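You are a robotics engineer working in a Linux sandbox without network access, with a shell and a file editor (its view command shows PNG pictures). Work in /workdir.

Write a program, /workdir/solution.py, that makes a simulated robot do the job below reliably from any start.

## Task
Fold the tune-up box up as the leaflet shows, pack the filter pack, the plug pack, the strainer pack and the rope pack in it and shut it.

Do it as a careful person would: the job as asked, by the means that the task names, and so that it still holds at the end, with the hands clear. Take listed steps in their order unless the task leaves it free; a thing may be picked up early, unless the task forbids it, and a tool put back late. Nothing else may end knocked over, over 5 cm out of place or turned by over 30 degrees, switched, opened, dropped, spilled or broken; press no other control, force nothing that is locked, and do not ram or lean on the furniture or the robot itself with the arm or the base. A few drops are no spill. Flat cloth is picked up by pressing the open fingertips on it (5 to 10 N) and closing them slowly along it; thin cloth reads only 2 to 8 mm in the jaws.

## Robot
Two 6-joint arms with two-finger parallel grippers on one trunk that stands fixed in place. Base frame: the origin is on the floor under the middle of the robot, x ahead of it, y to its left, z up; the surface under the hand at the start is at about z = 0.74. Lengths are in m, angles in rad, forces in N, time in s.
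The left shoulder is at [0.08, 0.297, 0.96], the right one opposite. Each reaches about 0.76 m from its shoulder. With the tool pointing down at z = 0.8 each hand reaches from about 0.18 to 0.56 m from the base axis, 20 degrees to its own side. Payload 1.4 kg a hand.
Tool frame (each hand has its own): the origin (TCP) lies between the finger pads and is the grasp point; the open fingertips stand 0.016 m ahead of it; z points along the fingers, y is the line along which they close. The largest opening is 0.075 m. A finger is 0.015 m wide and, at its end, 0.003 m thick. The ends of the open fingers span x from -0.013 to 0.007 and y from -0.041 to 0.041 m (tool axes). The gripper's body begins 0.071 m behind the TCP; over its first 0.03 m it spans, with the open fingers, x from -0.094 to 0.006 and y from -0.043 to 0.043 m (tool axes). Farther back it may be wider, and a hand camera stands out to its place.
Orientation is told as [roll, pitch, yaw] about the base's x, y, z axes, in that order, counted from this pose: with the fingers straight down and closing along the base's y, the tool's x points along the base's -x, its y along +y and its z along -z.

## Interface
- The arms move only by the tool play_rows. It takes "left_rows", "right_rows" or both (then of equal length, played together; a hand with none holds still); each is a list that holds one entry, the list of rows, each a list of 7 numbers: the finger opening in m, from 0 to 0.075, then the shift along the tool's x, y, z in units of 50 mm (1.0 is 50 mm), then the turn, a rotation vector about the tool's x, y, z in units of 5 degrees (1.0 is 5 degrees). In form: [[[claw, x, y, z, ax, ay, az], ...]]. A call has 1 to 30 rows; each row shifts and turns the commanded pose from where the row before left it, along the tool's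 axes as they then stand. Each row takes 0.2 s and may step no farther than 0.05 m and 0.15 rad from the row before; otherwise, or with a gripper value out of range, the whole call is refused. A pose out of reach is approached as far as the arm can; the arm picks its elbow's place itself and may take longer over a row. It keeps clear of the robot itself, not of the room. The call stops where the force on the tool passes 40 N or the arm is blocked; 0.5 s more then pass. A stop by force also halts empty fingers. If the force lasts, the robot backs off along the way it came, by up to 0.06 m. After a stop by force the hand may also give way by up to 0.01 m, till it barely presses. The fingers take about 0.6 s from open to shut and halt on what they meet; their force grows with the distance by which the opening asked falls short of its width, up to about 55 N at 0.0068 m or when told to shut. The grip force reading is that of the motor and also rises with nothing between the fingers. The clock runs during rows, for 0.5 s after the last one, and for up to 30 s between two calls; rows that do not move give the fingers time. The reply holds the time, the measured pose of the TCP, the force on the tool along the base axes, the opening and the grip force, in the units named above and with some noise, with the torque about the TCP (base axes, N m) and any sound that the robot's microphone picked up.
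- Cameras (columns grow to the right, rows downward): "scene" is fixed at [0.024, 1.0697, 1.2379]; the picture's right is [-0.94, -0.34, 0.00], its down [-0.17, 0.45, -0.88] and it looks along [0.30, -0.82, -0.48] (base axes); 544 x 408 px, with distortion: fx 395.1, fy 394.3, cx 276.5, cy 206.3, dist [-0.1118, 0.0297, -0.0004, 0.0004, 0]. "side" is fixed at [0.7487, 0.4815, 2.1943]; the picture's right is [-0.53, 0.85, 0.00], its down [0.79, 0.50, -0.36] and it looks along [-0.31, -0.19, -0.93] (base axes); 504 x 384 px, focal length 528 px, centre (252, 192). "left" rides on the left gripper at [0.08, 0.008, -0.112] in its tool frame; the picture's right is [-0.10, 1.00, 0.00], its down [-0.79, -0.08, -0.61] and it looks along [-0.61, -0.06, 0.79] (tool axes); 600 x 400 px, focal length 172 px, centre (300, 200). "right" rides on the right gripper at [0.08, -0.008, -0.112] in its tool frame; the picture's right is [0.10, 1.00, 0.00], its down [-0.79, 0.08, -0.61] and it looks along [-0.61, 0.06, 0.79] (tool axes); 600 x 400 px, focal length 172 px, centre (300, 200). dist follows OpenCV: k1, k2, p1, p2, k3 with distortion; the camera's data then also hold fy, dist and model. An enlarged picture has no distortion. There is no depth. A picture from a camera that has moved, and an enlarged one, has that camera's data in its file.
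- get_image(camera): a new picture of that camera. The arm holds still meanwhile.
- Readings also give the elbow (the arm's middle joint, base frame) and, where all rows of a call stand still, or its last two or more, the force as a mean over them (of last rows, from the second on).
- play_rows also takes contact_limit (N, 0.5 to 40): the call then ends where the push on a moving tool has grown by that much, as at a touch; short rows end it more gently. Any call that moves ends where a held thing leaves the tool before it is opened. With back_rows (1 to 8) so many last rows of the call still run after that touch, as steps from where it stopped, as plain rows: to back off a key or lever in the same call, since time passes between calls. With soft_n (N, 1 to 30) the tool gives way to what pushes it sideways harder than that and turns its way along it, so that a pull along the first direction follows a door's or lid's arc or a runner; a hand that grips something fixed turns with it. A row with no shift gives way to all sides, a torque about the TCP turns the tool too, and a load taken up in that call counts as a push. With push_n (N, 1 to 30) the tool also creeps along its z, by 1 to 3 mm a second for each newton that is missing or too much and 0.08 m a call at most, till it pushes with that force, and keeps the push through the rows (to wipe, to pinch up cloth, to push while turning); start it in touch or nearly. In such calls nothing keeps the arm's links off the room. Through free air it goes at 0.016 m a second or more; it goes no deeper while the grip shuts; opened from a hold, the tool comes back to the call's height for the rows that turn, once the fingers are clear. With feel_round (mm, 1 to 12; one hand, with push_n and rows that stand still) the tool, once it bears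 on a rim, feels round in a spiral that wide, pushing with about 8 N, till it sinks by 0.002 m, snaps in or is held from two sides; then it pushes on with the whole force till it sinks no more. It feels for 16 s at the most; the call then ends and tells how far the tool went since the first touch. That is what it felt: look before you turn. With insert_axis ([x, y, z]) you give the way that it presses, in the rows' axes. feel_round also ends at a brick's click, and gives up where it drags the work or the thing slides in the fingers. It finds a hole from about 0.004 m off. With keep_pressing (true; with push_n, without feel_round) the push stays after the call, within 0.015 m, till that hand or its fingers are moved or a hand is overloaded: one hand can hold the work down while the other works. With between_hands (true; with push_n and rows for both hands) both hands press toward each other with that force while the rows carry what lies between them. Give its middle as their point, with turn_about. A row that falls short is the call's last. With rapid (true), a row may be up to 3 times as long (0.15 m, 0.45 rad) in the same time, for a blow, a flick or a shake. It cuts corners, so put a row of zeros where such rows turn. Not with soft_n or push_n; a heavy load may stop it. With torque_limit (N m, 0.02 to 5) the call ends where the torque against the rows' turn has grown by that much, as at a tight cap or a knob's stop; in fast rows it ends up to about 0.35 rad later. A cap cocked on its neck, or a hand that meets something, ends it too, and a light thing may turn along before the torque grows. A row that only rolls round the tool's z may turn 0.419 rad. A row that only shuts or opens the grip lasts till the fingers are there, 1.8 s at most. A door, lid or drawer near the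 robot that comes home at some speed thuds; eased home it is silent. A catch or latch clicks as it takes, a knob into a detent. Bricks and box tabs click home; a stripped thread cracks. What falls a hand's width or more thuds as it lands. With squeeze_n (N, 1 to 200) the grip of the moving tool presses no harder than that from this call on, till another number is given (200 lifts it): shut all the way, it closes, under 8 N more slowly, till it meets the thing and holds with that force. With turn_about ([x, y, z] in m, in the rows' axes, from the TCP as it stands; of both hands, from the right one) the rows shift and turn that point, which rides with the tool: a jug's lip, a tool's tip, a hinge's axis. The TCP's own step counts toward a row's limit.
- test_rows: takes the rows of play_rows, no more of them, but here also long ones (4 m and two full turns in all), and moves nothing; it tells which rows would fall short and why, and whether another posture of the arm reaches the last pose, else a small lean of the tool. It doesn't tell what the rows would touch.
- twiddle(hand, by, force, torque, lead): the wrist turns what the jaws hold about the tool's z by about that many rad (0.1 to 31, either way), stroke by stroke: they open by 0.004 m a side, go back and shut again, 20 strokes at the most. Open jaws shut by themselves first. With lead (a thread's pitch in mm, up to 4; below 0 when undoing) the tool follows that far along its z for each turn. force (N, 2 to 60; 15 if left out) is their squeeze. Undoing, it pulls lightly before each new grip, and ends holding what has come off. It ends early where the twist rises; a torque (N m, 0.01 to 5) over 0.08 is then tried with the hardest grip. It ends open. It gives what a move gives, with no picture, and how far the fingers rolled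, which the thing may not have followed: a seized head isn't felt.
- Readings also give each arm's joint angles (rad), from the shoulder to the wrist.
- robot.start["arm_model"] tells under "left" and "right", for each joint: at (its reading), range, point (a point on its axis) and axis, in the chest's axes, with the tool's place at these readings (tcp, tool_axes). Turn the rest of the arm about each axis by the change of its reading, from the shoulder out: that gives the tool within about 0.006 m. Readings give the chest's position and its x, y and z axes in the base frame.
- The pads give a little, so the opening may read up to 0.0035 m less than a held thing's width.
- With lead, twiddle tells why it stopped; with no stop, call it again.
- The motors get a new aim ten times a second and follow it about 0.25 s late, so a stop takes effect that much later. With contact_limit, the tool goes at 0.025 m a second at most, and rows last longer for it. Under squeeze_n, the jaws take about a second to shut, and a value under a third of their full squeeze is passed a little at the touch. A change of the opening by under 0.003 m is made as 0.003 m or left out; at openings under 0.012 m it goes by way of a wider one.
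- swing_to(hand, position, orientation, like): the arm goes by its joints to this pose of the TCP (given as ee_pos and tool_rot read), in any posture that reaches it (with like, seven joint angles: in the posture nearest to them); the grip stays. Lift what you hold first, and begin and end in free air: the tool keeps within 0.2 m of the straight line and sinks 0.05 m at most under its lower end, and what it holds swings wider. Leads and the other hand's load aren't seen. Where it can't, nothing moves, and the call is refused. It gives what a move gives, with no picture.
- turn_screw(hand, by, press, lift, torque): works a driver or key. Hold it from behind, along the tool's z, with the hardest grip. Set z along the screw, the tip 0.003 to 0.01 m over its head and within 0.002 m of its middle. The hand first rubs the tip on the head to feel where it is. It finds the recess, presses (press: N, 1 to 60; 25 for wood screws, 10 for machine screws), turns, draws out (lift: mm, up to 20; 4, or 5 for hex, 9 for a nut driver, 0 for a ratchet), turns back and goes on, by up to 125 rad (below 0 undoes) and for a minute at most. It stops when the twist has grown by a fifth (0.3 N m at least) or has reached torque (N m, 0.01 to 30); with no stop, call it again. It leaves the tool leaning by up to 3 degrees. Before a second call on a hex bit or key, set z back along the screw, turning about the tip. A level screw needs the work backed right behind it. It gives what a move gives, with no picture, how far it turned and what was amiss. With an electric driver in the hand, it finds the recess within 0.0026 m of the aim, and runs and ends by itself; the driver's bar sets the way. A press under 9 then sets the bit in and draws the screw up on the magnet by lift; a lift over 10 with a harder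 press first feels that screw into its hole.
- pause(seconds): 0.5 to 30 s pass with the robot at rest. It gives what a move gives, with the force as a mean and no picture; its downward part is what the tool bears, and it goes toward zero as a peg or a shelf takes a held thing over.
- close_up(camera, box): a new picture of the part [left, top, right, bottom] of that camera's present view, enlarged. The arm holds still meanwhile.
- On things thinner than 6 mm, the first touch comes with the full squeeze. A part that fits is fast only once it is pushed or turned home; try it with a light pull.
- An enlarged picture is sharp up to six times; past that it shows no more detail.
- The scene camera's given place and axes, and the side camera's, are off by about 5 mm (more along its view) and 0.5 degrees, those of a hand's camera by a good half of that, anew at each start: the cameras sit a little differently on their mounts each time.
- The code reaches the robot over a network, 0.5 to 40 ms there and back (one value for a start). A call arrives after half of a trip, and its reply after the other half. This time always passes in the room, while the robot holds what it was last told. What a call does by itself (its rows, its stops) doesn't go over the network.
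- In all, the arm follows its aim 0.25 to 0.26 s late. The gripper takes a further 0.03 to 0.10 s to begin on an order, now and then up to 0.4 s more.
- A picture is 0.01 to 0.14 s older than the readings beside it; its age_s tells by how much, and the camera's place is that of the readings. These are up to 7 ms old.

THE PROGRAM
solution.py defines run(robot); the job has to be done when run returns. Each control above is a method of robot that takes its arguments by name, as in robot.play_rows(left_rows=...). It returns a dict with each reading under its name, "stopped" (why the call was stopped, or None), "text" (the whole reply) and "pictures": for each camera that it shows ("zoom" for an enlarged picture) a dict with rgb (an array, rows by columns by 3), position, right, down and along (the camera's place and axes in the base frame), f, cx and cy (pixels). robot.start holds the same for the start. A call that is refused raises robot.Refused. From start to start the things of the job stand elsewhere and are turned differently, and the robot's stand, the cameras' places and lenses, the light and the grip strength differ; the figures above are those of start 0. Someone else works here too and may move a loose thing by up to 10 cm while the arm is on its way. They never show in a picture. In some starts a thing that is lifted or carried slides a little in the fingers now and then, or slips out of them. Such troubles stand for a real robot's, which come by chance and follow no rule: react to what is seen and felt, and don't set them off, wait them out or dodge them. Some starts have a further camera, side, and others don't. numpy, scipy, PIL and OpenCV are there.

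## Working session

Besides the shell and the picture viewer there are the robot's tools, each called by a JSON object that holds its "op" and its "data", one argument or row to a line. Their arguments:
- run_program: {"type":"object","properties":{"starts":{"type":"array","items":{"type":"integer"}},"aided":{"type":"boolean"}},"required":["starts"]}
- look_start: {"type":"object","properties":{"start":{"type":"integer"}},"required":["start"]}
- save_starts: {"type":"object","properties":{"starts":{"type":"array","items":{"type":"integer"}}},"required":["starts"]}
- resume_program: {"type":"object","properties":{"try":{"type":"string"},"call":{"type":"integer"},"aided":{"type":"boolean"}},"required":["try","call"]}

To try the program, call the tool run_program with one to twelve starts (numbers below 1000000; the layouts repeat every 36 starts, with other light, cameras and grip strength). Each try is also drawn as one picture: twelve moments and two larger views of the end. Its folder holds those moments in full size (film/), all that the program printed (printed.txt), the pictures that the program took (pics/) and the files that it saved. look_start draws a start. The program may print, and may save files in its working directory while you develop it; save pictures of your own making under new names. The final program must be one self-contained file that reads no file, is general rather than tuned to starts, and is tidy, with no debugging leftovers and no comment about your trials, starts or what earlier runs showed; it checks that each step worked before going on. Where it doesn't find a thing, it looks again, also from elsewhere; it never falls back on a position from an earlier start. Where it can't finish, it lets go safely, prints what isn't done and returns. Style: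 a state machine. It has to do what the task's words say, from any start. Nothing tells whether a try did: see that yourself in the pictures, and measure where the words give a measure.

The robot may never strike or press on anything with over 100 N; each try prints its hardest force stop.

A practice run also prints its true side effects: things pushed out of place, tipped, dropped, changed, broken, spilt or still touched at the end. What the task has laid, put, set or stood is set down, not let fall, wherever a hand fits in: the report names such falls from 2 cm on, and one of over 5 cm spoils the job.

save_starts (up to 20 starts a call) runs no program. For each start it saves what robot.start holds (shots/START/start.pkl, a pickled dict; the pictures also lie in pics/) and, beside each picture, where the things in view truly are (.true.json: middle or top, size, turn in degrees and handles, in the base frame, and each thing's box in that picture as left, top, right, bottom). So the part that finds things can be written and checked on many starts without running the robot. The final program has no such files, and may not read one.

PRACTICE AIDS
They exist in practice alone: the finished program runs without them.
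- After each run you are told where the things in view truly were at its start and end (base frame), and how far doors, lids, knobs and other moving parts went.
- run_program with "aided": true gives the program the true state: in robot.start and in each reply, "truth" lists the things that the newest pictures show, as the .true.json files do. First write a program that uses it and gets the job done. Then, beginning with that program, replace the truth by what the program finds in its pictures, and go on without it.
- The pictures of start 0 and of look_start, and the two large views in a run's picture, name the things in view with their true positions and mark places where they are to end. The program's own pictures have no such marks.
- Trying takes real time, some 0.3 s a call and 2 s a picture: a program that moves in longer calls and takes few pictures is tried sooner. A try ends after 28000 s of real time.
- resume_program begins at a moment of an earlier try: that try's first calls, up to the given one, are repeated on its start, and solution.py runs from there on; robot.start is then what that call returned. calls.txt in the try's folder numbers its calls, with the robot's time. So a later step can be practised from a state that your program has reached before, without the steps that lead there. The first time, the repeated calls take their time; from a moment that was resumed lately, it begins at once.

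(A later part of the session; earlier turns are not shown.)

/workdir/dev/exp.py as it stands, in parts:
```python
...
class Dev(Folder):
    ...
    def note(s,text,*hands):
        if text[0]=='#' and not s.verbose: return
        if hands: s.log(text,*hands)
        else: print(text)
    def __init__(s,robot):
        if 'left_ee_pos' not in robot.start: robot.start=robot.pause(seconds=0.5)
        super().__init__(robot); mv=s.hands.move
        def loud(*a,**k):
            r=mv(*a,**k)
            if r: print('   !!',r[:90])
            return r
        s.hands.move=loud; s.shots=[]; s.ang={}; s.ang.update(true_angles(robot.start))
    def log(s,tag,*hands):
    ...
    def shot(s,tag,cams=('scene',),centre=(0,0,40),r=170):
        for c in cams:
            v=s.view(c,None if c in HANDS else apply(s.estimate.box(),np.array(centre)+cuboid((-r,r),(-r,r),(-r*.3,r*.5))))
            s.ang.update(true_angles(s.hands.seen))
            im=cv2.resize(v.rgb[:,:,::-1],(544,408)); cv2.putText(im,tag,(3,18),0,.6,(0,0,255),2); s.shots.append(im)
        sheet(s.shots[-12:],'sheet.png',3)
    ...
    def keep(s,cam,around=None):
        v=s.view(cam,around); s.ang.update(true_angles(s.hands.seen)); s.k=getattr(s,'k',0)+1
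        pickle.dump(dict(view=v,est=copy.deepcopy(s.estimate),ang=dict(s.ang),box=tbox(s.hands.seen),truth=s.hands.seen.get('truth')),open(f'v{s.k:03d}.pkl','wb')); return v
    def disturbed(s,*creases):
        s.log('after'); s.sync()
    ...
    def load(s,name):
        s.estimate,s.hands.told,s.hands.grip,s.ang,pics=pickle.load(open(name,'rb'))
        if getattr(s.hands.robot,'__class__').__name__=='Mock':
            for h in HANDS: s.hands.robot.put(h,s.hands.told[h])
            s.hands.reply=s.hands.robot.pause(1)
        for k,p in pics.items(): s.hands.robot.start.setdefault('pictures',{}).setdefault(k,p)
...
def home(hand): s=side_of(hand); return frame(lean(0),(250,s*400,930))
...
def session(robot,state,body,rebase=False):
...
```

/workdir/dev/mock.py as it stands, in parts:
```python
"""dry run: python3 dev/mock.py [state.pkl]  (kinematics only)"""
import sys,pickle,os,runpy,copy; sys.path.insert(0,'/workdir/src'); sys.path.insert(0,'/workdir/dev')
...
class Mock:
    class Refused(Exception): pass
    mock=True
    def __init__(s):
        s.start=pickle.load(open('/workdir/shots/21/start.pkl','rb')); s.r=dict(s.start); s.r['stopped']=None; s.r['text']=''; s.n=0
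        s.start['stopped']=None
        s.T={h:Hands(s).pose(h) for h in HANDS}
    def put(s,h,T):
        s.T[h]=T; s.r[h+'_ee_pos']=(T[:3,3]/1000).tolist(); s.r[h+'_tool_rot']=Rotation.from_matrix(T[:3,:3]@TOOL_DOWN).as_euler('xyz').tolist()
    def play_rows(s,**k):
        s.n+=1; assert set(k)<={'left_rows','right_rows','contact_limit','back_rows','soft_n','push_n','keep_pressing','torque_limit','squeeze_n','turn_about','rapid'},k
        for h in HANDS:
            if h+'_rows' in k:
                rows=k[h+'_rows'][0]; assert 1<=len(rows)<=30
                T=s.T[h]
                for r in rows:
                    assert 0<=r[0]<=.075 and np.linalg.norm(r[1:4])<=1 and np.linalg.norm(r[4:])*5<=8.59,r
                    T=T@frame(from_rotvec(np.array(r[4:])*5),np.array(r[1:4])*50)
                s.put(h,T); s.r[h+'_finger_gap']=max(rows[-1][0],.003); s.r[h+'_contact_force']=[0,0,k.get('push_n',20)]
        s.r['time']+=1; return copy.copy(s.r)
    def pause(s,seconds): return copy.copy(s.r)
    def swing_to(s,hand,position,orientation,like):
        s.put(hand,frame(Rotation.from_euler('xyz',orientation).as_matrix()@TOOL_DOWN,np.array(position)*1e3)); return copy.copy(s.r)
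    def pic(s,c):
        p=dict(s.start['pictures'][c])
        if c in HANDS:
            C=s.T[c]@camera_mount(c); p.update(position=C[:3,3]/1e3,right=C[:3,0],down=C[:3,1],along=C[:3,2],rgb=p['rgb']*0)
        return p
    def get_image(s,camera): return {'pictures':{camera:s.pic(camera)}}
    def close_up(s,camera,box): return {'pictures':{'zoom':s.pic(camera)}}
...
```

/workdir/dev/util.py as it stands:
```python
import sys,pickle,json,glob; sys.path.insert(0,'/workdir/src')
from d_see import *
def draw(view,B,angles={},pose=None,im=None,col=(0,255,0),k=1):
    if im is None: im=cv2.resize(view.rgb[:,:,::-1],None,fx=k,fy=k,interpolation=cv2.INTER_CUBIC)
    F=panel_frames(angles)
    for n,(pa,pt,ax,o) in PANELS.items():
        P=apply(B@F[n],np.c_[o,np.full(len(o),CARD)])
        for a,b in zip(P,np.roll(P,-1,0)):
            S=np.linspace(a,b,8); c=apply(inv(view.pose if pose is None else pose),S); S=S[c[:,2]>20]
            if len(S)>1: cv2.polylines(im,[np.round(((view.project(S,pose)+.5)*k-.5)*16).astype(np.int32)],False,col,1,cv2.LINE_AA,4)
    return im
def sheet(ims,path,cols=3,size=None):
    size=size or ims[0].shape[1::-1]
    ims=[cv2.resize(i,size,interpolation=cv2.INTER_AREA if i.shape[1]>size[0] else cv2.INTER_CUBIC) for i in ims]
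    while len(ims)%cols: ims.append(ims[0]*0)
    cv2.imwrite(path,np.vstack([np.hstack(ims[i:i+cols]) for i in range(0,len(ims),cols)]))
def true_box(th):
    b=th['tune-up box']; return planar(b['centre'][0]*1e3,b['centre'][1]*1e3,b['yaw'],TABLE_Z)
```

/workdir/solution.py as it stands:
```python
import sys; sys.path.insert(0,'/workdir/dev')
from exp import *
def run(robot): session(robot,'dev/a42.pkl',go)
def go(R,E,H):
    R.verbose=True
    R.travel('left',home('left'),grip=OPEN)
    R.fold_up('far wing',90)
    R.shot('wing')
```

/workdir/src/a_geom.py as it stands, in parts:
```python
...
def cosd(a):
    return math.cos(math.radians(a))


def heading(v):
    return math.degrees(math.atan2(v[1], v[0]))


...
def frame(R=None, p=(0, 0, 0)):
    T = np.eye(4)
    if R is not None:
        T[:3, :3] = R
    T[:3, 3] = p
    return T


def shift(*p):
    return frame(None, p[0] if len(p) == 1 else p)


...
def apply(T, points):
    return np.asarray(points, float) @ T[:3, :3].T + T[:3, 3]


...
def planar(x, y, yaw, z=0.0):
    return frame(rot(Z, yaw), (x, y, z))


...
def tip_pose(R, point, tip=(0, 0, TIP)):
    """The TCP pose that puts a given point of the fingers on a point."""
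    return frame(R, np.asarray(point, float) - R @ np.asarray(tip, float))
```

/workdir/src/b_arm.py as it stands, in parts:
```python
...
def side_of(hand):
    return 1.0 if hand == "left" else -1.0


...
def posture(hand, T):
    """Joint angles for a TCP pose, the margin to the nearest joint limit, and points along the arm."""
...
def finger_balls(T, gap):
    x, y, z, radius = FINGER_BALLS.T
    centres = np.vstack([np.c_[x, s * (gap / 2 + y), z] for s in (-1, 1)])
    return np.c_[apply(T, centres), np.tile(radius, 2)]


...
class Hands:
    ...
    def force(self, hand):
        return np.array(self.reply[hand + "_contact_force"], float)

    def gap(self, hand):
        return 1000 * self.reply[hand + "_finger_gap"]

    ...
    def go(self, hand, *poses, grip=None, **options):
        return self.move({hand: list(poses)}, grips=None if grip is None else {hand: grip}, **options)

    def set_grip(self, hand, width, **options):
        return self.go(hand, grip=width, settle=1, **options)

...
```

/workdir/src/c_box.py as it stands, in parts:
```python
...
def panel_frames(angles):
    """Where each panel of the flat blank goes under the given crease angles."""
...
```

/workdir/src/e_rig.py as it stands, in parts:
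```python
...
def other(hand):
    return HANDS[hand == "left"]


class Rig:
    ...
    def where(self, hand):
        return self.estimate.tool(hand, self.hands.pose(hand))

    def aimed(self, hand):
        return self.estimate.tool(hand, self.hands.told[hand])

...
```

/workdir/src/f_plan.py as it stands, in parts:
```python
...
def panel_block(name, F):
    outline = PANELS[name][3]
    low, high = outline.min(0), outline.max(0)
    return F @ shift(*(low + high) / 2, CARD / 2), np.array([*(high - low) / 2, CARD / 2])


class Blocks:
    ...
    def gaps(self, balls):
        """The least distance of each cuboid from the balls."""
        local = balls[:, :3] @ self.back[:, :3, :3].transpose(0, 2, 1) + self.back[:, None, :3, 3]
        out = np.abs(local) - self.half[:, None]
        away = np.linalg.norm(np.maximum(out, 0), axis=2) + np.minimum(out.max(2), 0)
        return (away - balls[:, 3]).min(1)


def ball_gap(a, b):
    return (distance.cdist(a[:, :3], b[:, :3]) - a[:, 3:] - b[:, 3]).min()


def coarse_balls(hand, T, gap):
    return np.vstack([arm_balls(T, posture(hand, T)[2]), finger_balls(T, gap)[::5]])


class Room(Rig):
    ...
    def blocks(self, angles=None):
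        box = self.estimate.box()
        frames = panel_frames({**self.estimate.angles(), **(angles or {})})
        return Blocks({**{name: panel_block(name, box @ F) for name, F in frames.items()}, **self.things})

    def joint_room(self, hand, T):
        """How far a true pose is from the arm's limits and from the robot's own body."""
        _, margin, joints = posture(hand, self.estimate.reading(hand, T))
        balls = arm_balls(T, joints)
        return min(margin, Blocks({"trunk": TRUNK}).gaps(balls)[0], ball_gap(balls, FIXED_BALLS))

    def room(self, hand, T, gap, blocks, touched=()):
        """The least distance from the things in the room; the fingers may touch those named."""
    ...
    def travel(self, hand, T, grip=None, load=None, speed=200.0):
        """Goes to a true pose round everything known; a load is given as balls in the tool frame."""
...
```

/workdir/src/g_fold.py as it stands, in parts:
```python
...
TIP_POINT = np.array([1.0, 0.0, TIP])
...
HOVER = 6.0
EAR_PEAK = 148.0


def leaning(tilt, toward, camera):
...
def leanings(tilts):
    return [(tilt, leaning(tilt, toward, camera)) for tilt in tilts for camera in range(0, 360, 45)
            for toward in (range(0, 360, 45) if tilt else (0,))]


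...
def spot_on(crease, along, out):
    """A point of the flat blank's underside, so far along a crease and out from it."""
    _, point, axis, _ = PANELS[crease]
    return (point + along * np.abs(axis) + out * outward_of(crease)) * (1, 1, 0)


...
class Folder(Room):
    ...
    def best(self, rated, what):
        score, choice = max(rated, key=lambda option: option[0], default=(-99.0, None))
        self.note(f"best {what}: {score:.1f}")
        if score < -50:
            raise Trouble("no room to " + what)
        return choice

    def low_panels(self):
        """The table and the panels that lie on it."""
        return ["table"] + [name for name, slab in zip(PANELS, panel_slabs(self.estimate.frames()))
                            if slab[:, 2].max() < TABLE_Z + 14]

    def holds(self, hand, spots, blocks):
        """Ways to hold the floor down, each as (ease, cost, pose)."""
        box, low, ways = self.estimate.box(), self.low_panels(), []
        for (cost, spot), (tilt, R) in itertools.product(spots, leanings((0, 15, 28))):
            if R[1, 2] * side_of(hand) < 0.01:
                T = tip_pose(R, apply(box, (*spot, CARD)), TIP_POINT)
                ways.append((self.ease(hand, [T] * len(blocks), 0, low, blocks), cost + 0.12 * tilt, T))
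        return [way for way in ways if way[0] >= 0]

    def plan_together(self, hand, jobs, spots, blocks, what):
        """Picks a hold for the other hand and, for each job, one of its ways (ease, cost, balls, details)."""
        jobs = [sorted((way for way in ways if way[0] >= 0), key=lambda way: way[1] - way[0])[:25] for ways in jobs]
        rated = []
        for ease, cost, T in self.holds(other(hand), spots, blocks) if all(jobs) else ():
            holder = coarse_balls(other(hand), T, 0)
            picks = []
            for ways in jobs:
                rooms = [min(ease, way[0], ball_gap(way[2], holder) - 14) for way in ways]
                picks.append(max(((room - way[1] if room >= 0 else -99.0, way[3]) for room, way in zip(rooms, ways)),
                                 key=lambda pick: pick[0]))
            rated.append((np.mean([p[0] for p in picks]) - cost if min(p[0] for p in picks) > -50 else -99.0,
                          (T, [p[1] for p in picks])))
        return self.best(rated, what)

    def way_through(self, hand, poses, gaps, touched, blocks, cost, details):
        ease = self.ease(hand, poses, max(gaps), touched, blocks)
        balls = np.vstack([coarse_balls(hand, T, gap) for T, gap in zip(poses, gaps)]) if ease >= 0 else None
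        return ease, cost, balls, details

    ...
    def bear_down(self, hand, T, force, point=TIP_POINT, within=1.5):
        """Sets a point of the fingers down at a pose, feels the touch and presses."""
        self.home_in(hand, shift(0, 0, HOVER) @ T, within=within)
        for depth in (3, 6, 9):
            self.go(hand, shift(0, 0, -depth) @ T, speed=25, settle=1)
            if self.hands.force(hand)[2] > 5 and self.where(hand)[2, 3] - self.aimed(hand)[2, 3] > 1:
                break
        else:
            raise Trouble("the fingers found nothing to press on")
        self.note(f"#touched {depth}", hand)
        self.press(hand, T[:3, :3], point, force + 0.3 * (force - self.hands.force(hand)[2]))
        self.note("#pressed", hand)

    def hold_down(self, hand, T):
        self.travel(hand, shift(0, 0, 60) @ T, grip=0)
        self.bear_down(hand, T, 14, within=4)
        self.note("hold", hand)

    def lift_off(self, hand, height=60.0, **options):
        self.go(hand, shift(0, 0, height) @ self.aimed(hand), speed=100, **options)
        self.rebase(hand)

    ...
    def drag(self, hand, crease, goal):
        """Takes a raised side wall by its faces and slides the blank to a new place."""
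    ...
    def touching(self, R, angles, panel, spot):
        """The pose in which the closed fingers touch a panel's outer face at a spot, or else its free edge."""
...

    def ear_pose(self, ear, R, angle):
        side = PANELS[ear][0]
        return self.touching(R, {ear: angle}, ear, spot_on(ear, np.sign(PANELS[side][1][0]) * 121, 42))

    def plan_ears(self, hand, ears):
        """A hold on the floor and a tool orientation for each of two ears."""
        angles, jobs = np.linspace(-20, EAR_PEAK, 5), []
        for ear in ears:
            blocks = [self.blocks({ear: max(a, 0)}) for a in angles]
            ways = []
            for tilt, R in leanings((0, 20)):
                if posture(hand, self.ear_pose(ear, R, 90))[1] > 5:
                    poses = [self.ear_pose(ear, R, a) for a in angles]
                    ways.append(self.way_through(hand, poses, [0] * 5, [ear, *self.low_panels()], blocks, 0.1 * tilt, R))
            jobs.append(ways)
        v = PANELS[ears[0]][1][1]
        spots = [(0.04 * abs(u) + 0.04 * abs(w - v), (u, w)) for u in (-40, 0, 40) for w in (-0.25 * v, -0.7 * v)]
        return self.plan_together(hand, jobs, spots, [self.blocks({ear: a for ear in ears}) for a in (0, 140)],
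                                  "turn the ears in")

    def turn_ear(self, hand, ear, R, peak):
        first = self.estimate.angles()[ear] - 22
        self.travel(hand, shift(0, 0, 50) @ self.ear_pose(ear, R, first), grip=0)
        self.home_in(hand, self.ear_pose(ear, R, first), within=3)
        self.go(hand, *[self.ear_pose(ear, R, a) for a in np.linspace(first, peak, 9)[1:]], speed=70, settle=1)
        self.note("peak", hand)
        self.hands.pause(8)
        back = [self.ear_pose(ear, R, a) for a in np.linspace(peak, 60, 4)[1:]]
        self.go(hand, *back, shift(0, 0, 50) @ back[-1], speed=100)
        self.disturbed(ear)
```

```bash
cd /workdir; python3 - <<'E'
s=open('dev/mock.py').read()
s=s.replace("""                s.put(h,T); s.r[h+'_finger_gap']=max(rows[-1][0],.003); s.r[h+'_contact_force']=[0,0,k.get('push_n',20)]""",
"""                s.put(h,T); s.r[h+'_finger_gap']=max(rows[-1][0],.003); s.r[h+'_contact_force']=[0,0,k.get('push_n',20)]
                s.r[h+'_ee_pos'][2]+=s.lag""")
s=s.replace("    mock=True\n","    mock=True; lag=0.0012\n")
open('dev/mock.py','w').write(s)
E
python3 dev/mock.py | tail -5
```

```text
best fold the far wing: 5.4
TROUBLE the fingers found nothing to press on
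calls 6
```

```bash
cd /workdir; python3 - <<'E'
s=open('dev/mock.py').read()
s=s.replace("""[0,0,k.get('push_n',20)]
                s.r[h+'_ee_pos'][2]+=s.lag""","""[0,0,20*(s.T[h][2,3]<z0-5)]""")
s=s.replace("                T=s.T[h]\n","                T=s.T[h]; z0=T[2,3] if abs(s.r[h+'_contact_force'][2])<10 and len(rows)<6 else -1e3 if len(rows)>=6 else T[2,3]+7\n")
s=s.replace("    mock=True; lag=0.0012\n","    mock=True\n")
open('dev/mock.py','w').write(s)
s=open('src/g_fold.py').read()
s=s.replace("""        for depth in (3, 6, 9):
            self.go(hand, shift(0, 0, -depth) @ T, speed=25, settle=1)
            if self.hands.force(hand)[2] > 5 and self.where(hand)[2, 3] - self.aimed(hand)[2, 3] > 1:
""","""        free = self.hands.force(hand)[2]
        for depth in (3, 6, 9):
            self.go(hand, shift(0, 0, -depth) @ T, speed=25, settle=1)
            if self.hands.force(hand)[2] > 4.5 + max(free, 0):
""")
open('src/g_fold.py','w').write(s)
s=open('dev/exp.py').read()
s=s.replace("        s.hands.move=loud;","""        if getattr(robot,'mock',0) is True:
            s.hands.force=lambda h:np.array([0,0,20.*(min(apply(s.where(h),(1,y,TIP))[2] for y in (-s.hands.gap(h)/2,s.hands.gap(h)/2))<742.5)+.1])
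        s.hands.move=loud;""")
open('dev/exp.py','w').write(s)
E
python3 dev/mock.py | tail -5
```

```text
53s held  | l 84,220,-35 F=0,0,20 g=34.0/0N
54s #roll 12 inset 23.5  | l 104,214,-41 F=0,0,20 g=75.0/0N
55s after 
TROUBLE the far wing does not stay up
calls 55
```

{"op": "resume_program", "data": {
  "try": "042_start21",
  "call": 665,
  "aided": true
}}

```text
start 21: the program ran to its end; ended at 1250 s after 25 calls; force stops 1, the hardest at 47 N; side effects: none; picture: runs/043_start21/film.png
truly, at the start (base frame, m): tune-up box middle [0.462, 0.039, 0.741], turned -1.0 degrees; filter pack middle [0.372, -0.276, 0.753], turned 173.0 degrees; tune-up box inside top [0.462, 0.041, 0.743], turned -1.0 degrees; plug pack middle [0.489, -0.223, 0.752], turned 16.0 degrees; strainer pack middle [0.621, -0.353, 0.754], turned 8.0 degrees; rope pack middle [0.631, -0.236, 0.752], turned -141.0 degrees; tune-up box left side middle [0.339, 0.042, 0.741], turned to 0.0 degrees (shut 90.0, open 0.0); tune-up box left front ear middle [0.337, -0.071, 0.741], turned to -0.0 degrees (shut 90.0, open 0.0); tune-up box left back ear middle [0.341, 0.154, 0.741], turned to 0.0 degrees (shut 90.0, open 0.0); tune-up box front wall middle [0.46, -0.074, 0.741], turned to -0.0 degrees (shut 90.0, open 0.0); tune-up box back wall middle [0.464, 0.153, 0.741], turned to -0.0 degrees (shut 90.0, open 0.0); tune-up box wall top middle [0.459, -0.104, 0.741], turned to -0.0 degrees (shut 90.0, open 0.0); tune-up box left lid wing middle [0.354, 0.266, 0.741], turned to 0.0 degrees (shut 90.0, open 0.0); tune-up box inner wall middle [0.459, -0.133, 0.741], turned to -0.0 degrees (shut 90.0, open 0.0); tune-up box lid middle [0.466, 0.261, 0.741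], turned to 0.0 degrees (shut 90.0, open 0.0); tune-up box right side middle [0.585, 0.037, 0.741], turned to 0.0 degrees (shut 90.0, open 0.0)
truly, at the end (base frame, m): tune-up box middle [0.354, 0.016, 0.742], turned 17.0 degrees; filter pack middle [0.372, -0.276, 0.753], turned 173.0 degrees; tune-up box inside top [0.353, 0.017, 0.743], turned 17.0 degrees; plug pack middle [0.489, -0.223, 0.752], turned 16.0 degrees; strainer pack middle [0.621, -0.353, 0.754], turned 8.0 degrees; rope pack middle [0.631, -0.236, 0.752], turned -141.0 degrees; tune-up box right lid wing middle [0.375, 0.257, 0.762], turned to 91.9 degrees (shut 90.0, open 0.0); tune-up box lid flap middle [0.265, 0.305, 0.764], turned to 89.6 degrees (shut 90.0, open 0.0); tune-up box lid middle [0.289, 0.227, 0.741], turned to 0.0 degrees (shut 90.0, open 0.0); tune-up box right back ear middle [0.419, 0.153, 0.767], turned to 0.0 degrees (shut 90.0, open 0.0); tune-up box back wall middle [0.32, 0.124, 0.742], turned to -0.0 degrees (shut 90.0, open 0.0); tune-up box left lid wing middle [0.201, 0.204, 0.762], turned to 92.8 degrees (shut 90.0, open 0.0); tune-up box left back ear middle [0.224, 0.094, 0.768], turned to -1.0 degrees (shut 90.0, open 0.0); tune-up box right side middle [0.452, 0.046, 0.768], turned to 77.3 degrees (shut 90.0, open 0.0); tune-up box left front ear middle [0.29, -0.121, 0.768], turned to -1.0 degrees (shut 90.0, open 0.0); tune-up box left side middle [0.257, -0.014, 0.768], turned to 80.4 degrees (shut 90.0, open 0.0)
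truly, parts that move: tune-up box left side turns from 90 (shut) to 0 (open) degrees: 0 at the start, 0 to 80.4 on the way, 80.4 at the end; tune-up box left front ear turns from 90 (shut) to 0 (open) degrees: -0 at the start, -1 to -0 on the way, -1 at the end; tune-up box left back ear turns from 90 (shut) to 0 (open) degrees: 0 at the start, -1 to 0 on the way, -1 at the end; tune-up box front wall turns from 90 (shut) to 0 (open) degrees: -0 at the start, -0 to -0 on the way, -0 at the end; tune-up box back wall turns from 90 (shut) to 0 (open) degrees: -0 at the start, -0 to -0 on the way, -0 at the end; tune-up box wall top turns from 90 (shut) to 0 (open) degrees: -0 at the start, -0 to -0 on the way, 0 at the end; tune-up box left lid wing turns from 90 (shut) to 0 (open) degrees: 0 at the start, 0 to 92.8 on the way, 92.8 at the end; tune-up box inner wall turns from 90 (shut) to 0 (open) degrees: -0 at the start, -0 to -0 on the way, -0 at the end
best fold the far wing: 5.4
1210s #touched 3 T=90 nS=80 nW=93 fS=77 fW=33 box=354,16,17 | l 100,258,3 F=0,-2,14 g=74.9/0N
1211s #pressed T=90 nS=80 nW=93 fS=77 fW=33 box=354,16,17 | l 100,257,3 F=0,-1,17 g=74.9/0N
1213s #roll 0 inset 30.0 T=90 nS=80 nW=93 fS=77 fW=36 box=354,16,17 | l 96,257,2 F=-0,-1,18 g=64.4/7N
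1214s #roll 20 inset 29.0 T=90 nS=80 nW=93 fS=77 fW=74 box=354,16,17 | l 88,258,12 F=-3,-1,16 g=47.9/4N
1216s #roll 40 inset 27.5 T=90 nS=80 nW=93 fS=77 fW=103 box=354,16,17 | l 79,259,14 F=-1,-0,16 g=34.3/0N
1223s held T=90 nS=80 nW=93 fS=77 fW=103 box=354,16,17 | l 79,259,14 F=-2,-1,16 g=34.3/0N
1225s #roll 12 inset 27.0 T=90 nW=93 fS=77 fW=59 box=354,16,17 | l 107,259,12 F=-1,1,12 g=74.5/0N
1226s after T=90 nW=93 fS=77 fW=59 box=354,16,17
1230s #touched 3 T=90 nS=80 nW=93 fS=77 fW=59 box=354,16,17 | l 92,257,3 F=-0,-1,14 g=74.9/0N
1231s #pressed T=90 nS=80 nW=93 fS=77 fW=59 box=354,16,17 | l 92,256,3 F=2,-2,18 g=74.9/0N
1233s #roll 18 inset 38.1 T=90 nS=80 nW=93 fS=77 fW=86 box=354,16,17 | l 77,257,11 F=-1,-2,23 g=51.8/0N
1234s #roll 35.0 inset 40.9 T=90 nS=80 nW=93 fS=77 fW=116 box=354,17,17 | l 66,257,13 F=-5,-3,24 g=35.7/0N
1235s #roll 35.0 inset 41.6 T=90 nS=80 nW=93 fS=77 fW=150 box=354,16,17 | l 61,256,8 F=1,0,13 g=14.7/0N
1246s held T=90 nS=80 nW=93 fS=77 fW=154 box=354,16,17 | l 61,256,8 F=-1,1,10 g=12.3/3N
1248s #roll 12 inset 37.5 T=90 nS=80 nW=93 fS=77 fW=92 box=354,16,17 | l 93,256,12 F=-1,1,8 g=67.5/0N
1250s after T=90 nS=80 nW=93 fS=77 fW=92 box=354,16,17
```

```bash
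cd /workdir; cp runs/043_start21/a.pkl dev/a43.pkl; tail -1 runs/043_start21/calls.txt
cat > solution.py <<'E'
import sys; sys.path.insert(0,'/workdir/dev')
from exp import *
def run(robot): session(robot,'dev/a43.pkl',go)
def go(R,E,H):
    R.verbose=True
    R.travel('left',home('left'),grip=OPEN)
    R.drag('right','near side',planar(385,35,0,TABLE_Z))
    R.shot('dragged')
    for hand,ears in (('right',('near front ear','far front ear')),):
        hold,Rs=R.plan_ears(hand,ears)
        R.travel(hand,home(hand))
        R.hold_down(other(hand),hold)
        for ear,Rr in zip(ears,Rs):
            R.turn_ear(hand,ear,Rr,EAR_PEAK); R.shot(ear)
        R.travel(hand,home(hand))
        R.lift_off(other(hand))
E
python3 dev/mock.py | tail -12
```

```text
690 1249.8 s close_up
4s gripped  | r -101,-40,26 F=0,0,0 g=3.0/0N
5s dragged  | r -73,0,26 F=0,0,0 g=3.0/0N
7s after 
best turn the ears in: 5.5
11s #touched 3  | l 0,58,-0 F=0,0,20 g=3.0/0N
12s #pressed  | l -9,69,-7 F=0,0,20 g=3.0/0N
12s hold  | l -9,69,-7 F=0,0,20 g=3.0/0N
15s peak  | r -70,-53,30 F=0,0,0 g=3.0/0N
16s after 
19s peak  | r 69,-55,32 F=0,0,0 g=3.0/0N
20s after 
calls 22
```

{"op": "resume_program", "data": {
  "try": "043_start21",
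  "call": 690,
  "aided": true
}}

```text
start 21: the program ran to its end; ended at 1327 s after 28 calls; force stops 0; side effects: none; picture: runs/044_start21/film.png
truly, at the start (base frame, m): tune-up box middle [0.462, 0.039, 0.741], turned -1.0 degrees; filter pack middle [0.372, -0.276, 0.753], turned 173.0 degrees; tune-up box inside top [0.462, 0.041, 0.743], turned -1.0 degrees; plug pack middle [0.489, -0.223, 0.752], turned 16.0 degrees; strainer pack middle [0.621, -0.353, 0.754], turned 8.0 degrees; rope pack middle [0.631, -0.236, 0.752], turned -141.0 degrees; tune-up box left side middle [0.339, 0.042, 0.741], turned to 0.0 degrees (shut 90.0, open 0.0); tune-up box left front ear middle [0.337, -0.071, 0.741], turned to -0.0 degrees (shut 90.0, open 0.0); tune-up box left back ear middle [0.341, 0.154, 0.741], turned to 0.0 degrees (shut 90.0, open 0.0); tune-up box front wall middle [0.46, -0.074, 0.741], turned to -0.0 degrees (shut 90.0, open 0.0); tune-up box back wall middle [0.464, 0.153, 0.741], turned to -0.0 degrees (shut 90.0, open 0.0); tune-up box wall top middle [0.459, -0.104, 0.741], turned to -0.0 degrees (shut 90.0, open 0.0); tune-up box left lid wing middle [0.354, 0.266, 0.741], turned to 0.0 degrees (shut 90.0, open 0.0); tune-up box inner wall middle [0.459, -0.133, 0.741], turned to -0.0 degrees (shut 90.0, open 0.0); tune-up box lid middle [0.466, 0.261, 0.741], turned to 0.0 degrees (shut 90.0, open 0.0); tune-up box right side middle [0.585, 0.037, 0.741], turned to 0.0 degrees (shut 90.0, open 0.0)
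truly, at the end (base frame, m): tune-up box middle [0.393, 0.041, 0.742], turned 4.0 degrees; filter pack middle [0.372, -0.276, 0.753], turned 173.0 degrees; tune-up box inside top [0.393, 0.042, 0.743], turned 4.0 degrees; plug pack middle [0.489, -0.223, 0.752], turned 16.0 degrees; strainer pack middle [0.621, -0.353, 0.754], turned 8.0 degrees; rope pack middle [0.631, -0.236, 0.752], turned -141.0 degrees; tune-up box back wall middle [0.385, 0.154, 0.742], turned to 0.0 degrees (shut 90.0, open 0.0); tune-up box left back ear middle [0.284, 0.146, 0.768], turned to -1.0 degrees (shut 90.0, open 0.0); tune-up box left side middle [0.292, 0.034, 0.768], turned to 80.8 degrees (shut 90.0, open 0.0); tune-up box right back ear middle [0.487, 0.16, 0.767], turned to 0.0 degrees (shut 90.0, open 0.0); tune-up box right side middle [0.495, 0.048, 0.767], turned to 76.6 degrees (shut 90.0, open 0.0); tune-up box lid middle [0.377, 0.261, 0.741], turned to -0.0 degrees (shut 90.0, open 0.0); tune-up box left lid wing middle [0.286, 0.258, 0.762], turned to 92.8 degrees (shut 90.0, open 0.0); tune-up box right front ear middle [0.473, -0.038, 0.774], turned to 88.8 degrees (shut 90.0, open 0.0); tune-up box right lid wing middle [0.468, 0.271, 0.762], turned to 91.8 degrees (shut 90.0, open 0.0); tune-up box front wall middle [0.401, -0.072, 0.741], turned to -0.0 degrees (shut 90.0, open 0.0)
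truly, parts that move: tune-up box left side turns from 90 (shut) to 0 (open) degrees: 0 at the start, 0 to 114.8 on the way, 80.8 at the end; tune-up box left front ear turns from 90 (shut) to 0 (open) degrees: -0 at the start, -1 to 0.9 on the way, 0.9 at the end; tune-up box left back ear turns from 90 (shut) to 0 (open) degrees: 0 at the start, -1 to 0 on the way, -1 at the end; tune-up box front wall turns from 90 (shut) to 0 (open) degrees: -0 at the start, -0 to 0.3 on the way, -0 at the end; tune-up box back wall turns from 90 (shut) to 0 (open) degrees: -0 at the start, -0.2 to -0 on the way, 0 at the end; tune-up box wall top turns from 90 (shut) to 0 (open) degrees: -0 at the start, -0 to 0.8 on the way, 0.6 at the end; tune-up box left lid wing turns from 90 (shut) to 0 (open) degrees: 0 at the start, 0 to 92.8 on the way, 92.8 at the end; tune-up box inner wall turns from 90 (shut) to 0 (open) degrees: -0 at the start, -0 to 0.7 on the way, 0.6 at the end
best take hold of the blank: 15.0
1263s gripped T=90 nS=89 fS=77 box=353,15,17 | r -101,-39,27 F=2,3,3 g=2.4/26N
1265s dragged nS=89 nW=93 fS=77 box=388,35,0 | r -72,1,26 F=3,2,0 g=2.4/26N
1267s after T=90 nS=81 nW=93 fS=77 box=388,35,0
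best turn the ears in: 5.5
1279s #touched 3 nS=81 nW=93 fS=77 fW=92 box=388,35,0 | l -0,58,4 F=-3,2,5 g=0.0/40N
1280s #pressed nS=81 nW=93 fS=77 fW=92 box=388,35,0 | l -2,60,3 F=-1,-0,10 g=0.0/40N
1280s hold nS=81 nW=93 fS=77 fW=92 box=388,35,0 | l -2,60,3 F=-1,-0,10 g=0.0/40N
1290s peak nS=115 fS=77 box=393,40,3 | r -79,-64,31 F=-3,-2,1 g=0.0/36N
1301s after nS=81 fS=77 box=394,40,4
1311s peak nS=81 fS=80 fFE=151 box=394,40,4 | r 71,-59,30 F=-4,-2,1 g=0.0/36N
1322s after nS=81 fS=77 fFE=89 box=394,40,4
```

View /workdir/runs/044_start21/sheet.png

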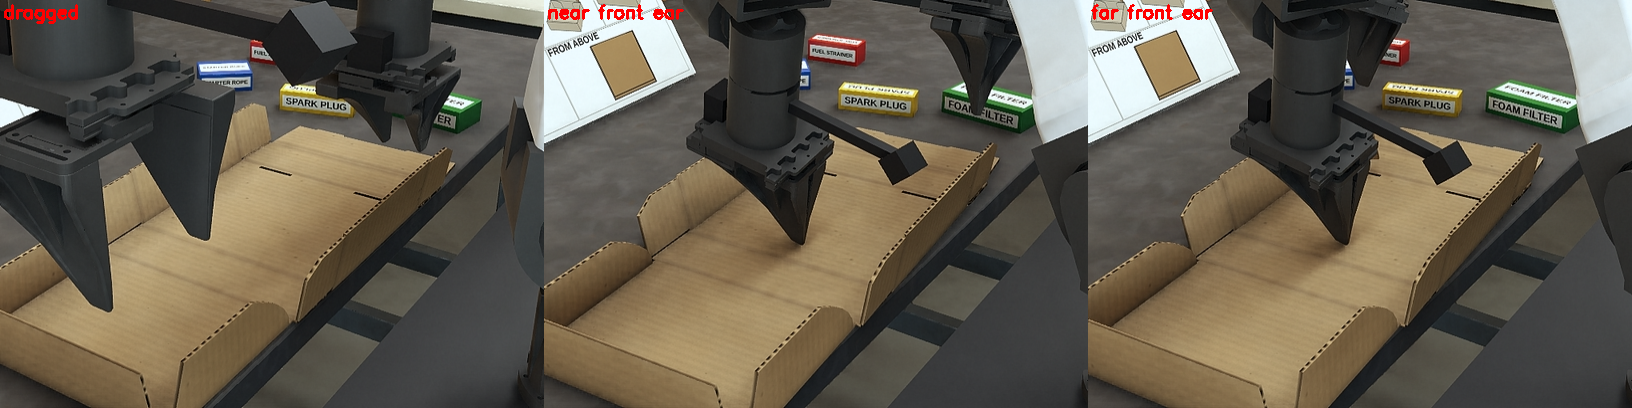

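```bash
cd /workdir; ls runs/044_start21/film; tail -29 runs/044_start21/calls.txt | tr '\n' ';'; cat > /tmp/t.py <<'E'
import sys; sys.path.insert(0,'/workdir/dev')
from exp import *
from mock import Mock
m=Mock(); R=Dev(m); R.load('/workdir/dev/a43.pkl'); E=R.estimate
E.x[E.part['place']]=388,35,0
hold,Rs=R.plan_ears('right',('near front ear','far front ear'))
for ear,Rr in zip(('near front ear','far front ear'),Rs):
    print(ear,'z',Rr[:,2].round(2)*100,'x',Rr[:,0].round(2)*100)
    for a in (-22,0,20,40,70,100,148):
        T=R.ear_pose(ear,Rr,a); b=R.blocks({ear:max(a,0)}); g=b.gaps(finger_balls(T,0))
        print(a,apply(inv(E.box())@T,TIP_POINT),{n:round(x,1) for n,x in zip(b.names,g) if x<15})
E
python3 /tmp/t.py
```

```text
00_1197s.png
01_1197s.png
02_1197s.png
03_1263s.png
04_1263s.png
05_1263s.png
06_1263s.png
07_1263s.png
08_1263s.png
09_1327s.png
10_1327s.png
11_1327s.png
690 1249.8 s close_up;691 1254.2 s play_rows;692 1258.6 s play_rows;693 1259.9 s play_rows;694 1262.7 s play_rows;695 1264.6 s play_rows;696 1265.8 s play_rows;697 1266.9 s play_rows;698 1266.9 s close_up;699 1273.6 s play_rows;700 1276.7 s play_rows;701 1278.3 s play_rows;702 1279.4 s play_rows;703 1280.5 s play_rows;704 1284.5 s play_rows;705 1286.0 s play_rows;706 1289.9 s play_rows;707 1298.4 s pause;708 1300.7 s play_rows;709 1300.7 s close_up;710 1304.8 s play_rows;711 1306.3 s play_rows;712 1307.2 s play_rows;713 1311.2 s play_rows;714 1319.7 s pause;715 1321.8 s play_rows;716 1321.8 s close_up;717 1325.8 s play_rows;718 1327.1 s play_rows;best turn the ears in: 5.5
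near front ear z [  0.  34. -94.] x [ -0. -94. -34.]
-22 [-131.9 -115.7   22.1] {}
0 [-114.2 -125.2   24.9] {'near front ear': np.float64(-0.1)}
20 [-100.5 -127.9   27. ] {'near front ear': np.float64(-0.0)}
40 [ -87.6 -127.    29.2] {'near front ear': np.float64(-0.0)}
70 [ -68.1 -115.6   31.8] {'near front ear': np.float64(-0.0)}
100 [-56.8 -93.   32.8] {'near front ear': np.float64(-0.0)}
148 [-69.8 -53.2  30.3] {'near front ear': np.float64(-0.0)}
far front ear z [ 24.  24. -94.] x [-66. -66. -34.]
-22 [ 139.3 -113.    20.5] {'far front ear': np.float64(11.7)}
0 [ 124.6 -125.2   23.9] {'far front ear': np.float64(-0.2)}
20 [ 106.6 -129.6   27.3] {'far front ear': np.float64(-0.0)}
40 [  87.  -125.2   30.6] {'far front ear': np.float64(-0.0)}
70 [  68.2 -111.    33.6] {'far front ear': np.float64(-0.0)}
100 [ 58.8 -91.5  34.8] {'far front ear': np.float64(-0.1)}
148 [ 68.9 -54.8  31.6] {'far front ear': np.float64(-0.0)}
```

```bash
cd /workdir; cp runs/044_start21/a.pkl dev/a44.pkl; python3 - <<'E'
s=open('src/g_fold.py').read()
a=s.index('    def ear_pose(self'); b=s.index('    def turn_ear(self')
s=s[:a]+'''    def ear_pose(self, ear, R, angle):
        height = np.interp(angle, (50, 110), (13, 24))
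        spot = spot_on(ear, np.sign(PANELS[PANELS[ear][0]][1][0]) * (96.5 + height), np.interp(angle, (50, 110), (49, 43)))
        return self.touching(R, {ear: angle}, ear, spot)

    def tipping(self, ear, T, angle):
        """How much a push tips the side wall in, against how much it turns the ear. Tipped in, the ear jams."""
        F = self.estimate.box() @ panel_frames({**self.estimate.angles(), ear: angle})[ear]
        balls = finger_balls(T, 0)
        middle, half = panel_block(ear, F)
        local = apply(inv(middle), balls[:, :3])
        nearest = np.clip(local, -half, half)
        close = np.linalg.norm(local - nearest, axis=1) - balls[:, 3] < 2.0
        spots = np.abs(apply(inv(F) @ middle, nearest[close]))
        return ((spots[:, 0] - 96.5) * cosd(angle) / (spots[:, 1] - 83.2 + 1)).max(initial=0.0)

    def plan_ears(self, hand, ears):
        """A hold on the floor and a tool orientation for each of two ears."""
        angles, jobs = (-20, 0, 30, 65, 105, EAR_PEAK), []
        for ear in ears:
            blocks = [self.blocks({ear: max(a, 0)}) for a in angles]
            ways = []
            for tilt, R in leanings((0, 14, 26)):
                if posture(hand, self.ear_pose(ear, R, 90))[1] > 5:
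                    poses = [self.ear_pose(ear, R, a) for a in angles]
                    tipping = max(self.tipping(ear, T, a) for T, a in zip(poses[1:3], angles[1:3]))
                    if tipping < 0.7:
                        ways.append(self.way_through(hand, poses, [0] * len(poses), [ear, *self.low_panels()], blocks,
                                                     0.1 * tilt + 15 * tipping, R))
            jobs.append(ways)
        v = PANELS[ears[0]][1][1]
        spots = [(0.04 * abs(u) + 0.04 * abs(w - v), (u, w)) for u in (-40, 0, 40) for w in (-0.25 * v, -0.7 * v)]
        return self.plan_together(hand, jobs, spots, [self.blocks({ear: a for ear in ears}) for a in (0, 140)],
                                  "turn the ears in")

'''+s[b:]
s=s.replace("self.bear_down(hand, T, 14, within=4)","self.bear_down(hand, T, 17, within=4)")
open('src/g_fold.py','w').write(s)
E
cat > /tmp/t.py <<'E'
import sys,time; sys.path.insert(0,'/workdir/dev')
from exp import *
from mock import Mock
m=Mock(); R=Dev(m); R.load('/workdir/dev/a43.pkl'); E=R.estimate
for place in ((388,35,0),(410,20,0),(370,50,5)):
  E.x[E.part['place']]=place
  for hand,ears in (('right',('near front ear','far front ear')),('left',('near back ear','far back ear'))):
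    t=time.time()
    try: hold,Rs=R.plan_ears(hand,ears)
    except Trouble as e: print(e); continue
    print('hold',apply(inv(E.box())@hold,TIP_POINT),time.time()-t)
    for ear,Rr in zip(ears,Rs):
        print(ear,'z',Rr[:,2].round(2)*100,'cam',round(heading(Rr[:,0])),[round(R.tipping(ear,R.ear_pose(ear,Rr,a),a),2) for a in (0,30,65)])
E
python3 /tmp/t.py
```

```text
best turn the ears in: -99.0
no room to turn the ears in
best turn the ears in: -99.0
no room to turn the ears in
best turn the ears in: -99.0
no room to turn the ears in
best turn the ears in: -99.0
no room to turn the ears in
best turn the ears in: -99.0
no room to turn the ears in
best turn the ears in: -99.0
no room to turn the ears in
```

```bash
cd /workdir; cat > /tmp/t.py <<'E'
import sys,time; sys.path.insert(0,'/workdir/dev')
from exp import *
from mock import Mock
m=Mock(); R=Dev(m); R.load('/workdir/dev/a43.pkl'); E=R.estimate
E.x[E.part['place']]=388,35,0
angles=(-20, 0, 30, 65, 105, EAR_PEAK)
for hand,ear in (('right','near front ear'),('right','far front ear')):
    out=[]
    for tilt,Rr in leanings((0,14,26)):
        poses=[R.ear_pose(ear,Rr,a) for a in angles]
        tp=[round(R.tipping(ear,T,a),2) for T,a in zip(poses[1:4],angles[1:4])]
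        jr=min(R.joint_room(hand,T) for T in poses)
        rm=[round(R.room(hand,T,0,R.blocks({ear:max(a,0)}),[ear,*R.low_panels()])) for T,a in zip(poses,angles)]
        if jr>5: out.append((max(tp[:2]),tilt,round(heading(-Rr[:,2])),round(heading(Rr[:,0])),[float(x) for x in tp],round(jr),rm))
    print(ear)
    for o in sorted(out)[:12]: print(o[1:])
E
python3 /tmp/t.py
```

```text
near front ear
(26, -45, -45, [0.88, 0.78, 0.51], 9, [32, 35, 33, 34, 35, 22])
(26, -90, -90, [1.05, 1.08, 0.41], 19, [27, 27, 32, 39, 41, 24])
(26, -45, -93, [0.95, 1.09, 0.37], 46, [17, 17, 32, 47, 44, 24])
(14, 0, -46, [1.18, 0.88, 0.69], 8, [22, 25, 17, 22, 32, 25])
(26, 0, -48, [1.18, 0.74, 0.57], 16, [17, 24, 23, 31, 40, 27])
(14, -90, -90, [1.28, 1.33, 0.46], 34, [19, 16, 23, 32, 44, 28])
(14, -135, -89, [1.38, 1.58, 0.53], 16, [19, 12, 16, 23, 37, 27])
(26, 45, -45, [2.19, 1.06, 1.08], 6, [5, 10, 8, 11, 31, 26])
(14, -45, -91, [3.01, 1.4, 0.42], 48, [13, 9, 21, 37, 45, 27])
(0, -180, -90, [5.19, 2.06, 0.51], 40, [11, 1, 11, 23, 46, 30])
(14, 180, -90, [5.19, 2.65, 0.9], 11, [15, 2, 7, 13, 35, 26])
(26, 90, -42, [3.16, 5.58, 16.74], 13, [7, 7, 3, -1, 2, 4])
far front ear
(26, -90, 138, [0.65, 0.47, 0.16], 45, [40, 43, 44, 43, 28, 0])
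(26, -135, 135, [0.75, 0.7, 0.25], 47, [24, 37, 42, 44, 35, 12])
(26, -90, 90, [0.79, 0.57, 0.16], 7, [32, 42, 44, 43, 39, 21])
(14, -90, 136, [0.83, 0.78, 0.22], 30, [37, 41, 42, 43, 27, 3])
(14, -135, 135, [0.84, 0.77, 0.36], 46, [31, 38, 41, 44, 31, 9])
(26, -90, -138, [0.84, 0.79, 0.58], 34, [41, 41, 32, 26, 25, 16])
(26, -90, 180, [0.84, 0.7, 0.16], 29, [43, 42, 42, 34, 13, 5])
(26, -135, -135, [0.88, 0.76, 0.49], 66, [31, 35, 34, 36, 37, 23])
(26, -135, 177, [0.89, 0.73, 0.36], 66, [33, 37, 40, 39, 27, 15])
(14, -45, 89, [0.91, 0.75, 0.23], 6, [40, 42, 42, 42, 34, 18])
(26, 180, 132, [0.91, 0.75, 0.34], 42, [21, 31, 36, 42, 38, 20])
(14, -90, -136, [0.92, 0.81, 0.73], 13, [40, 37, 25, 21, 25, 20])
```

```bash
cd /workdir; python3 - <<'E'
s=open('src/g_fold.py').read()
a=s.index('    def plan_together(self'); b=s.index('    def way_through(self')
s=s[:a]+'''    def plan_together(self, hand, ways, holds, what):
        """Picks one of a hand's ways (ease, cost, balls, details) and a hold for the other hand that suit each other."""
        ways = sorted((way for way in ways if way[0] >= 0), key=lambda way: way[1] - way[0])[:25]
        rated = []
        for ease, cost, T in holds:
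            holder = coarse_balls(other(hand), T, 0)
            for way_ease, way_cost, balls, details in ways if ease >= 0 else ():
                room = min(ease, way_ease, ball_gap(balls, holder) - 14)
                rated.append((room - cost - way_cost if room >= 0 else -99.0, (T, details)))
        return self.best(rated, what)

'''+s[b:]
s=s.replace("        return [way for way in ways if way[0] >= 0]\n\n    def plan_together","        return ways\n\n    def plan_together")
a=s.index('    def ear_pose(self')
s=s[:a]+'''    def ear_pose(self, ear, R, angle, side_angle):
        side = PANELS[ear][0]
        spot = spot_on(ear, np.sign(PANELS[side][1][0]) * 120, 45)
        return self.touching(R, {ear: angle, side: side_angle}, ear, spot)

    def fork_poses(self, side, end):
        """Poses in which the fingers stand on the floor at one end of a side wall, with the wall between them."""
        _, point, axis, _ = PANELS[side]
        for along, camera, pitch in itertools.product((35, 60), (-1, 1), (-24, -12, 0, 12, 24)):
            R = rot(axis, FORK_ANGLE - 90) @ aim(-Z, camera * Y) @ rot(Y, pitch)
            tip = (np.interp(pitch, (-5, 5), (-5, 7)), 0, TIP)
            yield 0.1 * abs(pitch), self.estimate.box() @ tip_pose(R, (point[0], end * along, CARD), tip)

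    def plan_ear(self, hand, ear):
        """A hold on the side wall for the other hand, and a tool orientation to push the ear with."""
        side, angles, ways = PANELS[ear][0], (-20, 0, 35, 70, 110, EAR_PEAK), []
        blocks = [self.blocks({ear: max(a, 0), side: FORK_ANGLE}) for a in angles]
        low = self.low_panels()
        for tilt, R in leanings((0, 14, 26)):
            if posture(hand, self.ear_pose(ear, R, 90, FORK_ANGLE))[1] > 5:
                poses = [self.ear_pose(ear, R, a, FORK_ANGLE) for a in angles]
                ways.append(self.way_through(hand, poses, [0] * len(poses), [ear, *low], blocks, 0.1 * tilt, R))
        holds = [(self.ease(other(hand), [T, shift(0, 0, 50) @ T], 24, [side, *low], blocks[-1]), cost, T)
                 for cost, T in self.fork_poses(side, -np.sign(PANELS[ear][1][1]))]
        return self.plan_together(hand, ways, holds, "turn the " + ear + " in")

    def fork(self, hand, T):
        """Keeps a side wall upright between the fingers and presses the blank down."""
        self.travel(hand, shift(0, 0, 72) @ T, grip=36)
        self.go(hand, shift(0, 0, 20) @ T, shift(0, 0, HOVER) @ T, grip=[36, 24], speed=70)
        self.hands.set_grip(hand, 5)
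        self.bear_down(hand, T, 17, within=4)
        self.note("fork", hand)

    def push_ear(self, hand, ear, R, peak):
        first = self.estimate.angles()[ear] - 22
        poses = [self.ear_pose(ear, R, a, FORK_ANGLE) for a in np.linspace(first, peak, 9)]
        self.travel(hand, shift(0, 0, 50) @ poses[0], grip=0)
        self.go(hand, *poses, speed=70, settle=1)
        self.note("peak", hand)
        self.hands.pause(8)
        back = [self.ear_pose(ear, R, a, FORK_ANGLE) for a in np.linspace(peak, 60, 4)[1:]]
        self.go(hand, *back, shift(0, 0, 50) @ back[-1], speed=100)

    def turn_ear(self, ear):
        hand = "right" if PANELS[ear][1][1] < 0 else "left"
        hold, R = self.plan_ear(hand, ear)
        self.make_way(hand, coarse_balls(other(hand), hold, 36))
        self.fork(other(hand), hold)
        self.push_ear(hand, ear, R, EAR_PEAK)
        self.hands.set_grip(other(hand), 28)
        self.lift_off(other(hand), 70)
        self.disturbed(ear)

    def make_way(self, hand, balls):
        """Takes a hand to its own side if it is near where the other one is going."""
        mine = coarse_balls(hand, self.where(hand), self.hands.gap(hand))
        if min(ball_gap(mine, balls), ball_gap(mine, balls + (0, 0, 70, 0))) < 35:
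            self.travel(hand, frame(TOOL_DOWN, (300, 260 * side_of(hand), 900)))
'''
s=s.replace("EAR_PEAK = 148.0\n","EAR_PEAK = 148.0\nFORK_ANGLE = 85.0\n")
open('src/g_fold.py','w').write(s)
E
cat > /tmp/t.py <<'E'
import sys,time; sys.path.insert(0,'/workdir/dev')
from exp import *
from mock import Mock
m=Mock(); R=Dev(m); R.load('/workdir/dev/a43.pkl'); E=R.estimate
for place in ((388,35,0),(410,20,0),(370,50,5)):
  E.x[E.part['place']]=place
  for hand,ears in (('right',('near front ear','far front ear')),('left',('near back ear','far back ear'))):
   for ear in ears:
    t=time.time()
    try: hold,Rr=R.plan_ear(hand,ear)
    except Trouble as e: print(e); continue
    print('   hold',apply(inv(E.box())@hold,TIP_POINT),hold[:3,2]*100,'z',Rr[:,2].round(2)*100,'cam',round(heading(Rr[:,0])),round(time.time()-t,1))
E
python3 /tmp/t.py
```

```text
best turn the near front ear in: 4.5
   hold [-96.3  65.5   0.6] [  8.  -40.7 -91. ] z [-17.  17. -97.] cam -135 0.7
best turn the far front ear in: 8.6
   hold [96.4 65.9  1.8] [ -8.5 -20.8 -97.4] z [ 31.  31. -90.] cam 177 0.8
best turn the near back ear in: -2.1
   hold [-96.3 -65.5   0.6] [  8.   40.7 -91. ] z [-17. -17. -97.] cam 135 0.7
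best turn the far back ear in: 6.5
   hold [ 96.3 -65.5   0.6] [ -8.   40.7 -91. ] z [   0.    0. -100.] cam 180 0.9
best turn the near front ear in: 6.2
   hold [-96.3  65.5   0.6] [  8.  -40.7 -91. ] z [-17.  17. -97.] cam 135 0.9
best turn the far front ear in: 8.6
   hold [96.4 65.9  1.8] [ -8.5 -20.8 -97.4] z [ 31.  31. -90.] cam 177 0.7
best turn the near back ear in: 1.6
   hold [-96.3 -65.5   0.6] [  8.   40.7 -91. ] z [ -0. -44. -90.] cam 42 0.9
best turn the far back ear in: 5.7
   hold [ 96.3 -65.5   0.6] [ -8.   40.7 -91. ] z [ 17. -17. -97.] cam -179 0.7
best turn the near front ear in: 1.7
   hold [-96.4  65.9   1.8] [ 10.3 -20.  -97.4] z [-31.  31. -90.] cam -135 0.7
best turn the far front ear in: 8.7
   hold [96.4 65.9  1.8] [ -6.7 -21.5 -97.4] z [ 31.  31. -90.] cam 177 0.7
best turn the near back ear in: -2.6
   hold [-96.3 -65.5   0.6] [  4.4  41.2 -91. ] z [ -0. -44. -90.] cam 90 0.6
best turn the far back ear in: 6.4
   hold [ 96.3 -65.5   0.6] [-11.5  39.8 -91. ] z [ 17. -17. -97.] cam -179 1.0
```

```bash
cd /workdir; cat > solution.py <<'E'
import sys; sys.path.insert(0,'/workdir/dev')
from exp import *
def run(robot): session(robot,'dev/a44.pkl',go)
def go(R,E,H):
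    for ear in ('near front ear','near back ear','far back ear'):
        R.turn_ear(ear); R.shot(ear)
    for h in HANDS: R.keep(h)
E
python3 dev/mock.py | tail -12
```

```text
6s fork  | l -108,76,-6 F=0,0,20 g=5.0/0N
8s peak  | r -70,-48,27 F=0,0,0 g=3.0/0N
11s after 
best turn the near back ear in: -1.7
18s fork  | r -118,-89,-14 F=0,0,20 g=5.0/0N
20s peak  | l -70,48,27 F=0,0,0 g=3.0/0N
23s after 
best turn the far back ear in: 1.8
29s fork  | r 82,-56,-18 F=0,0,20 g=5.0/0N
31s peak  | l 53,59,28 F=0,0,0 g=3.0/0N
34s after 
calls 34
```

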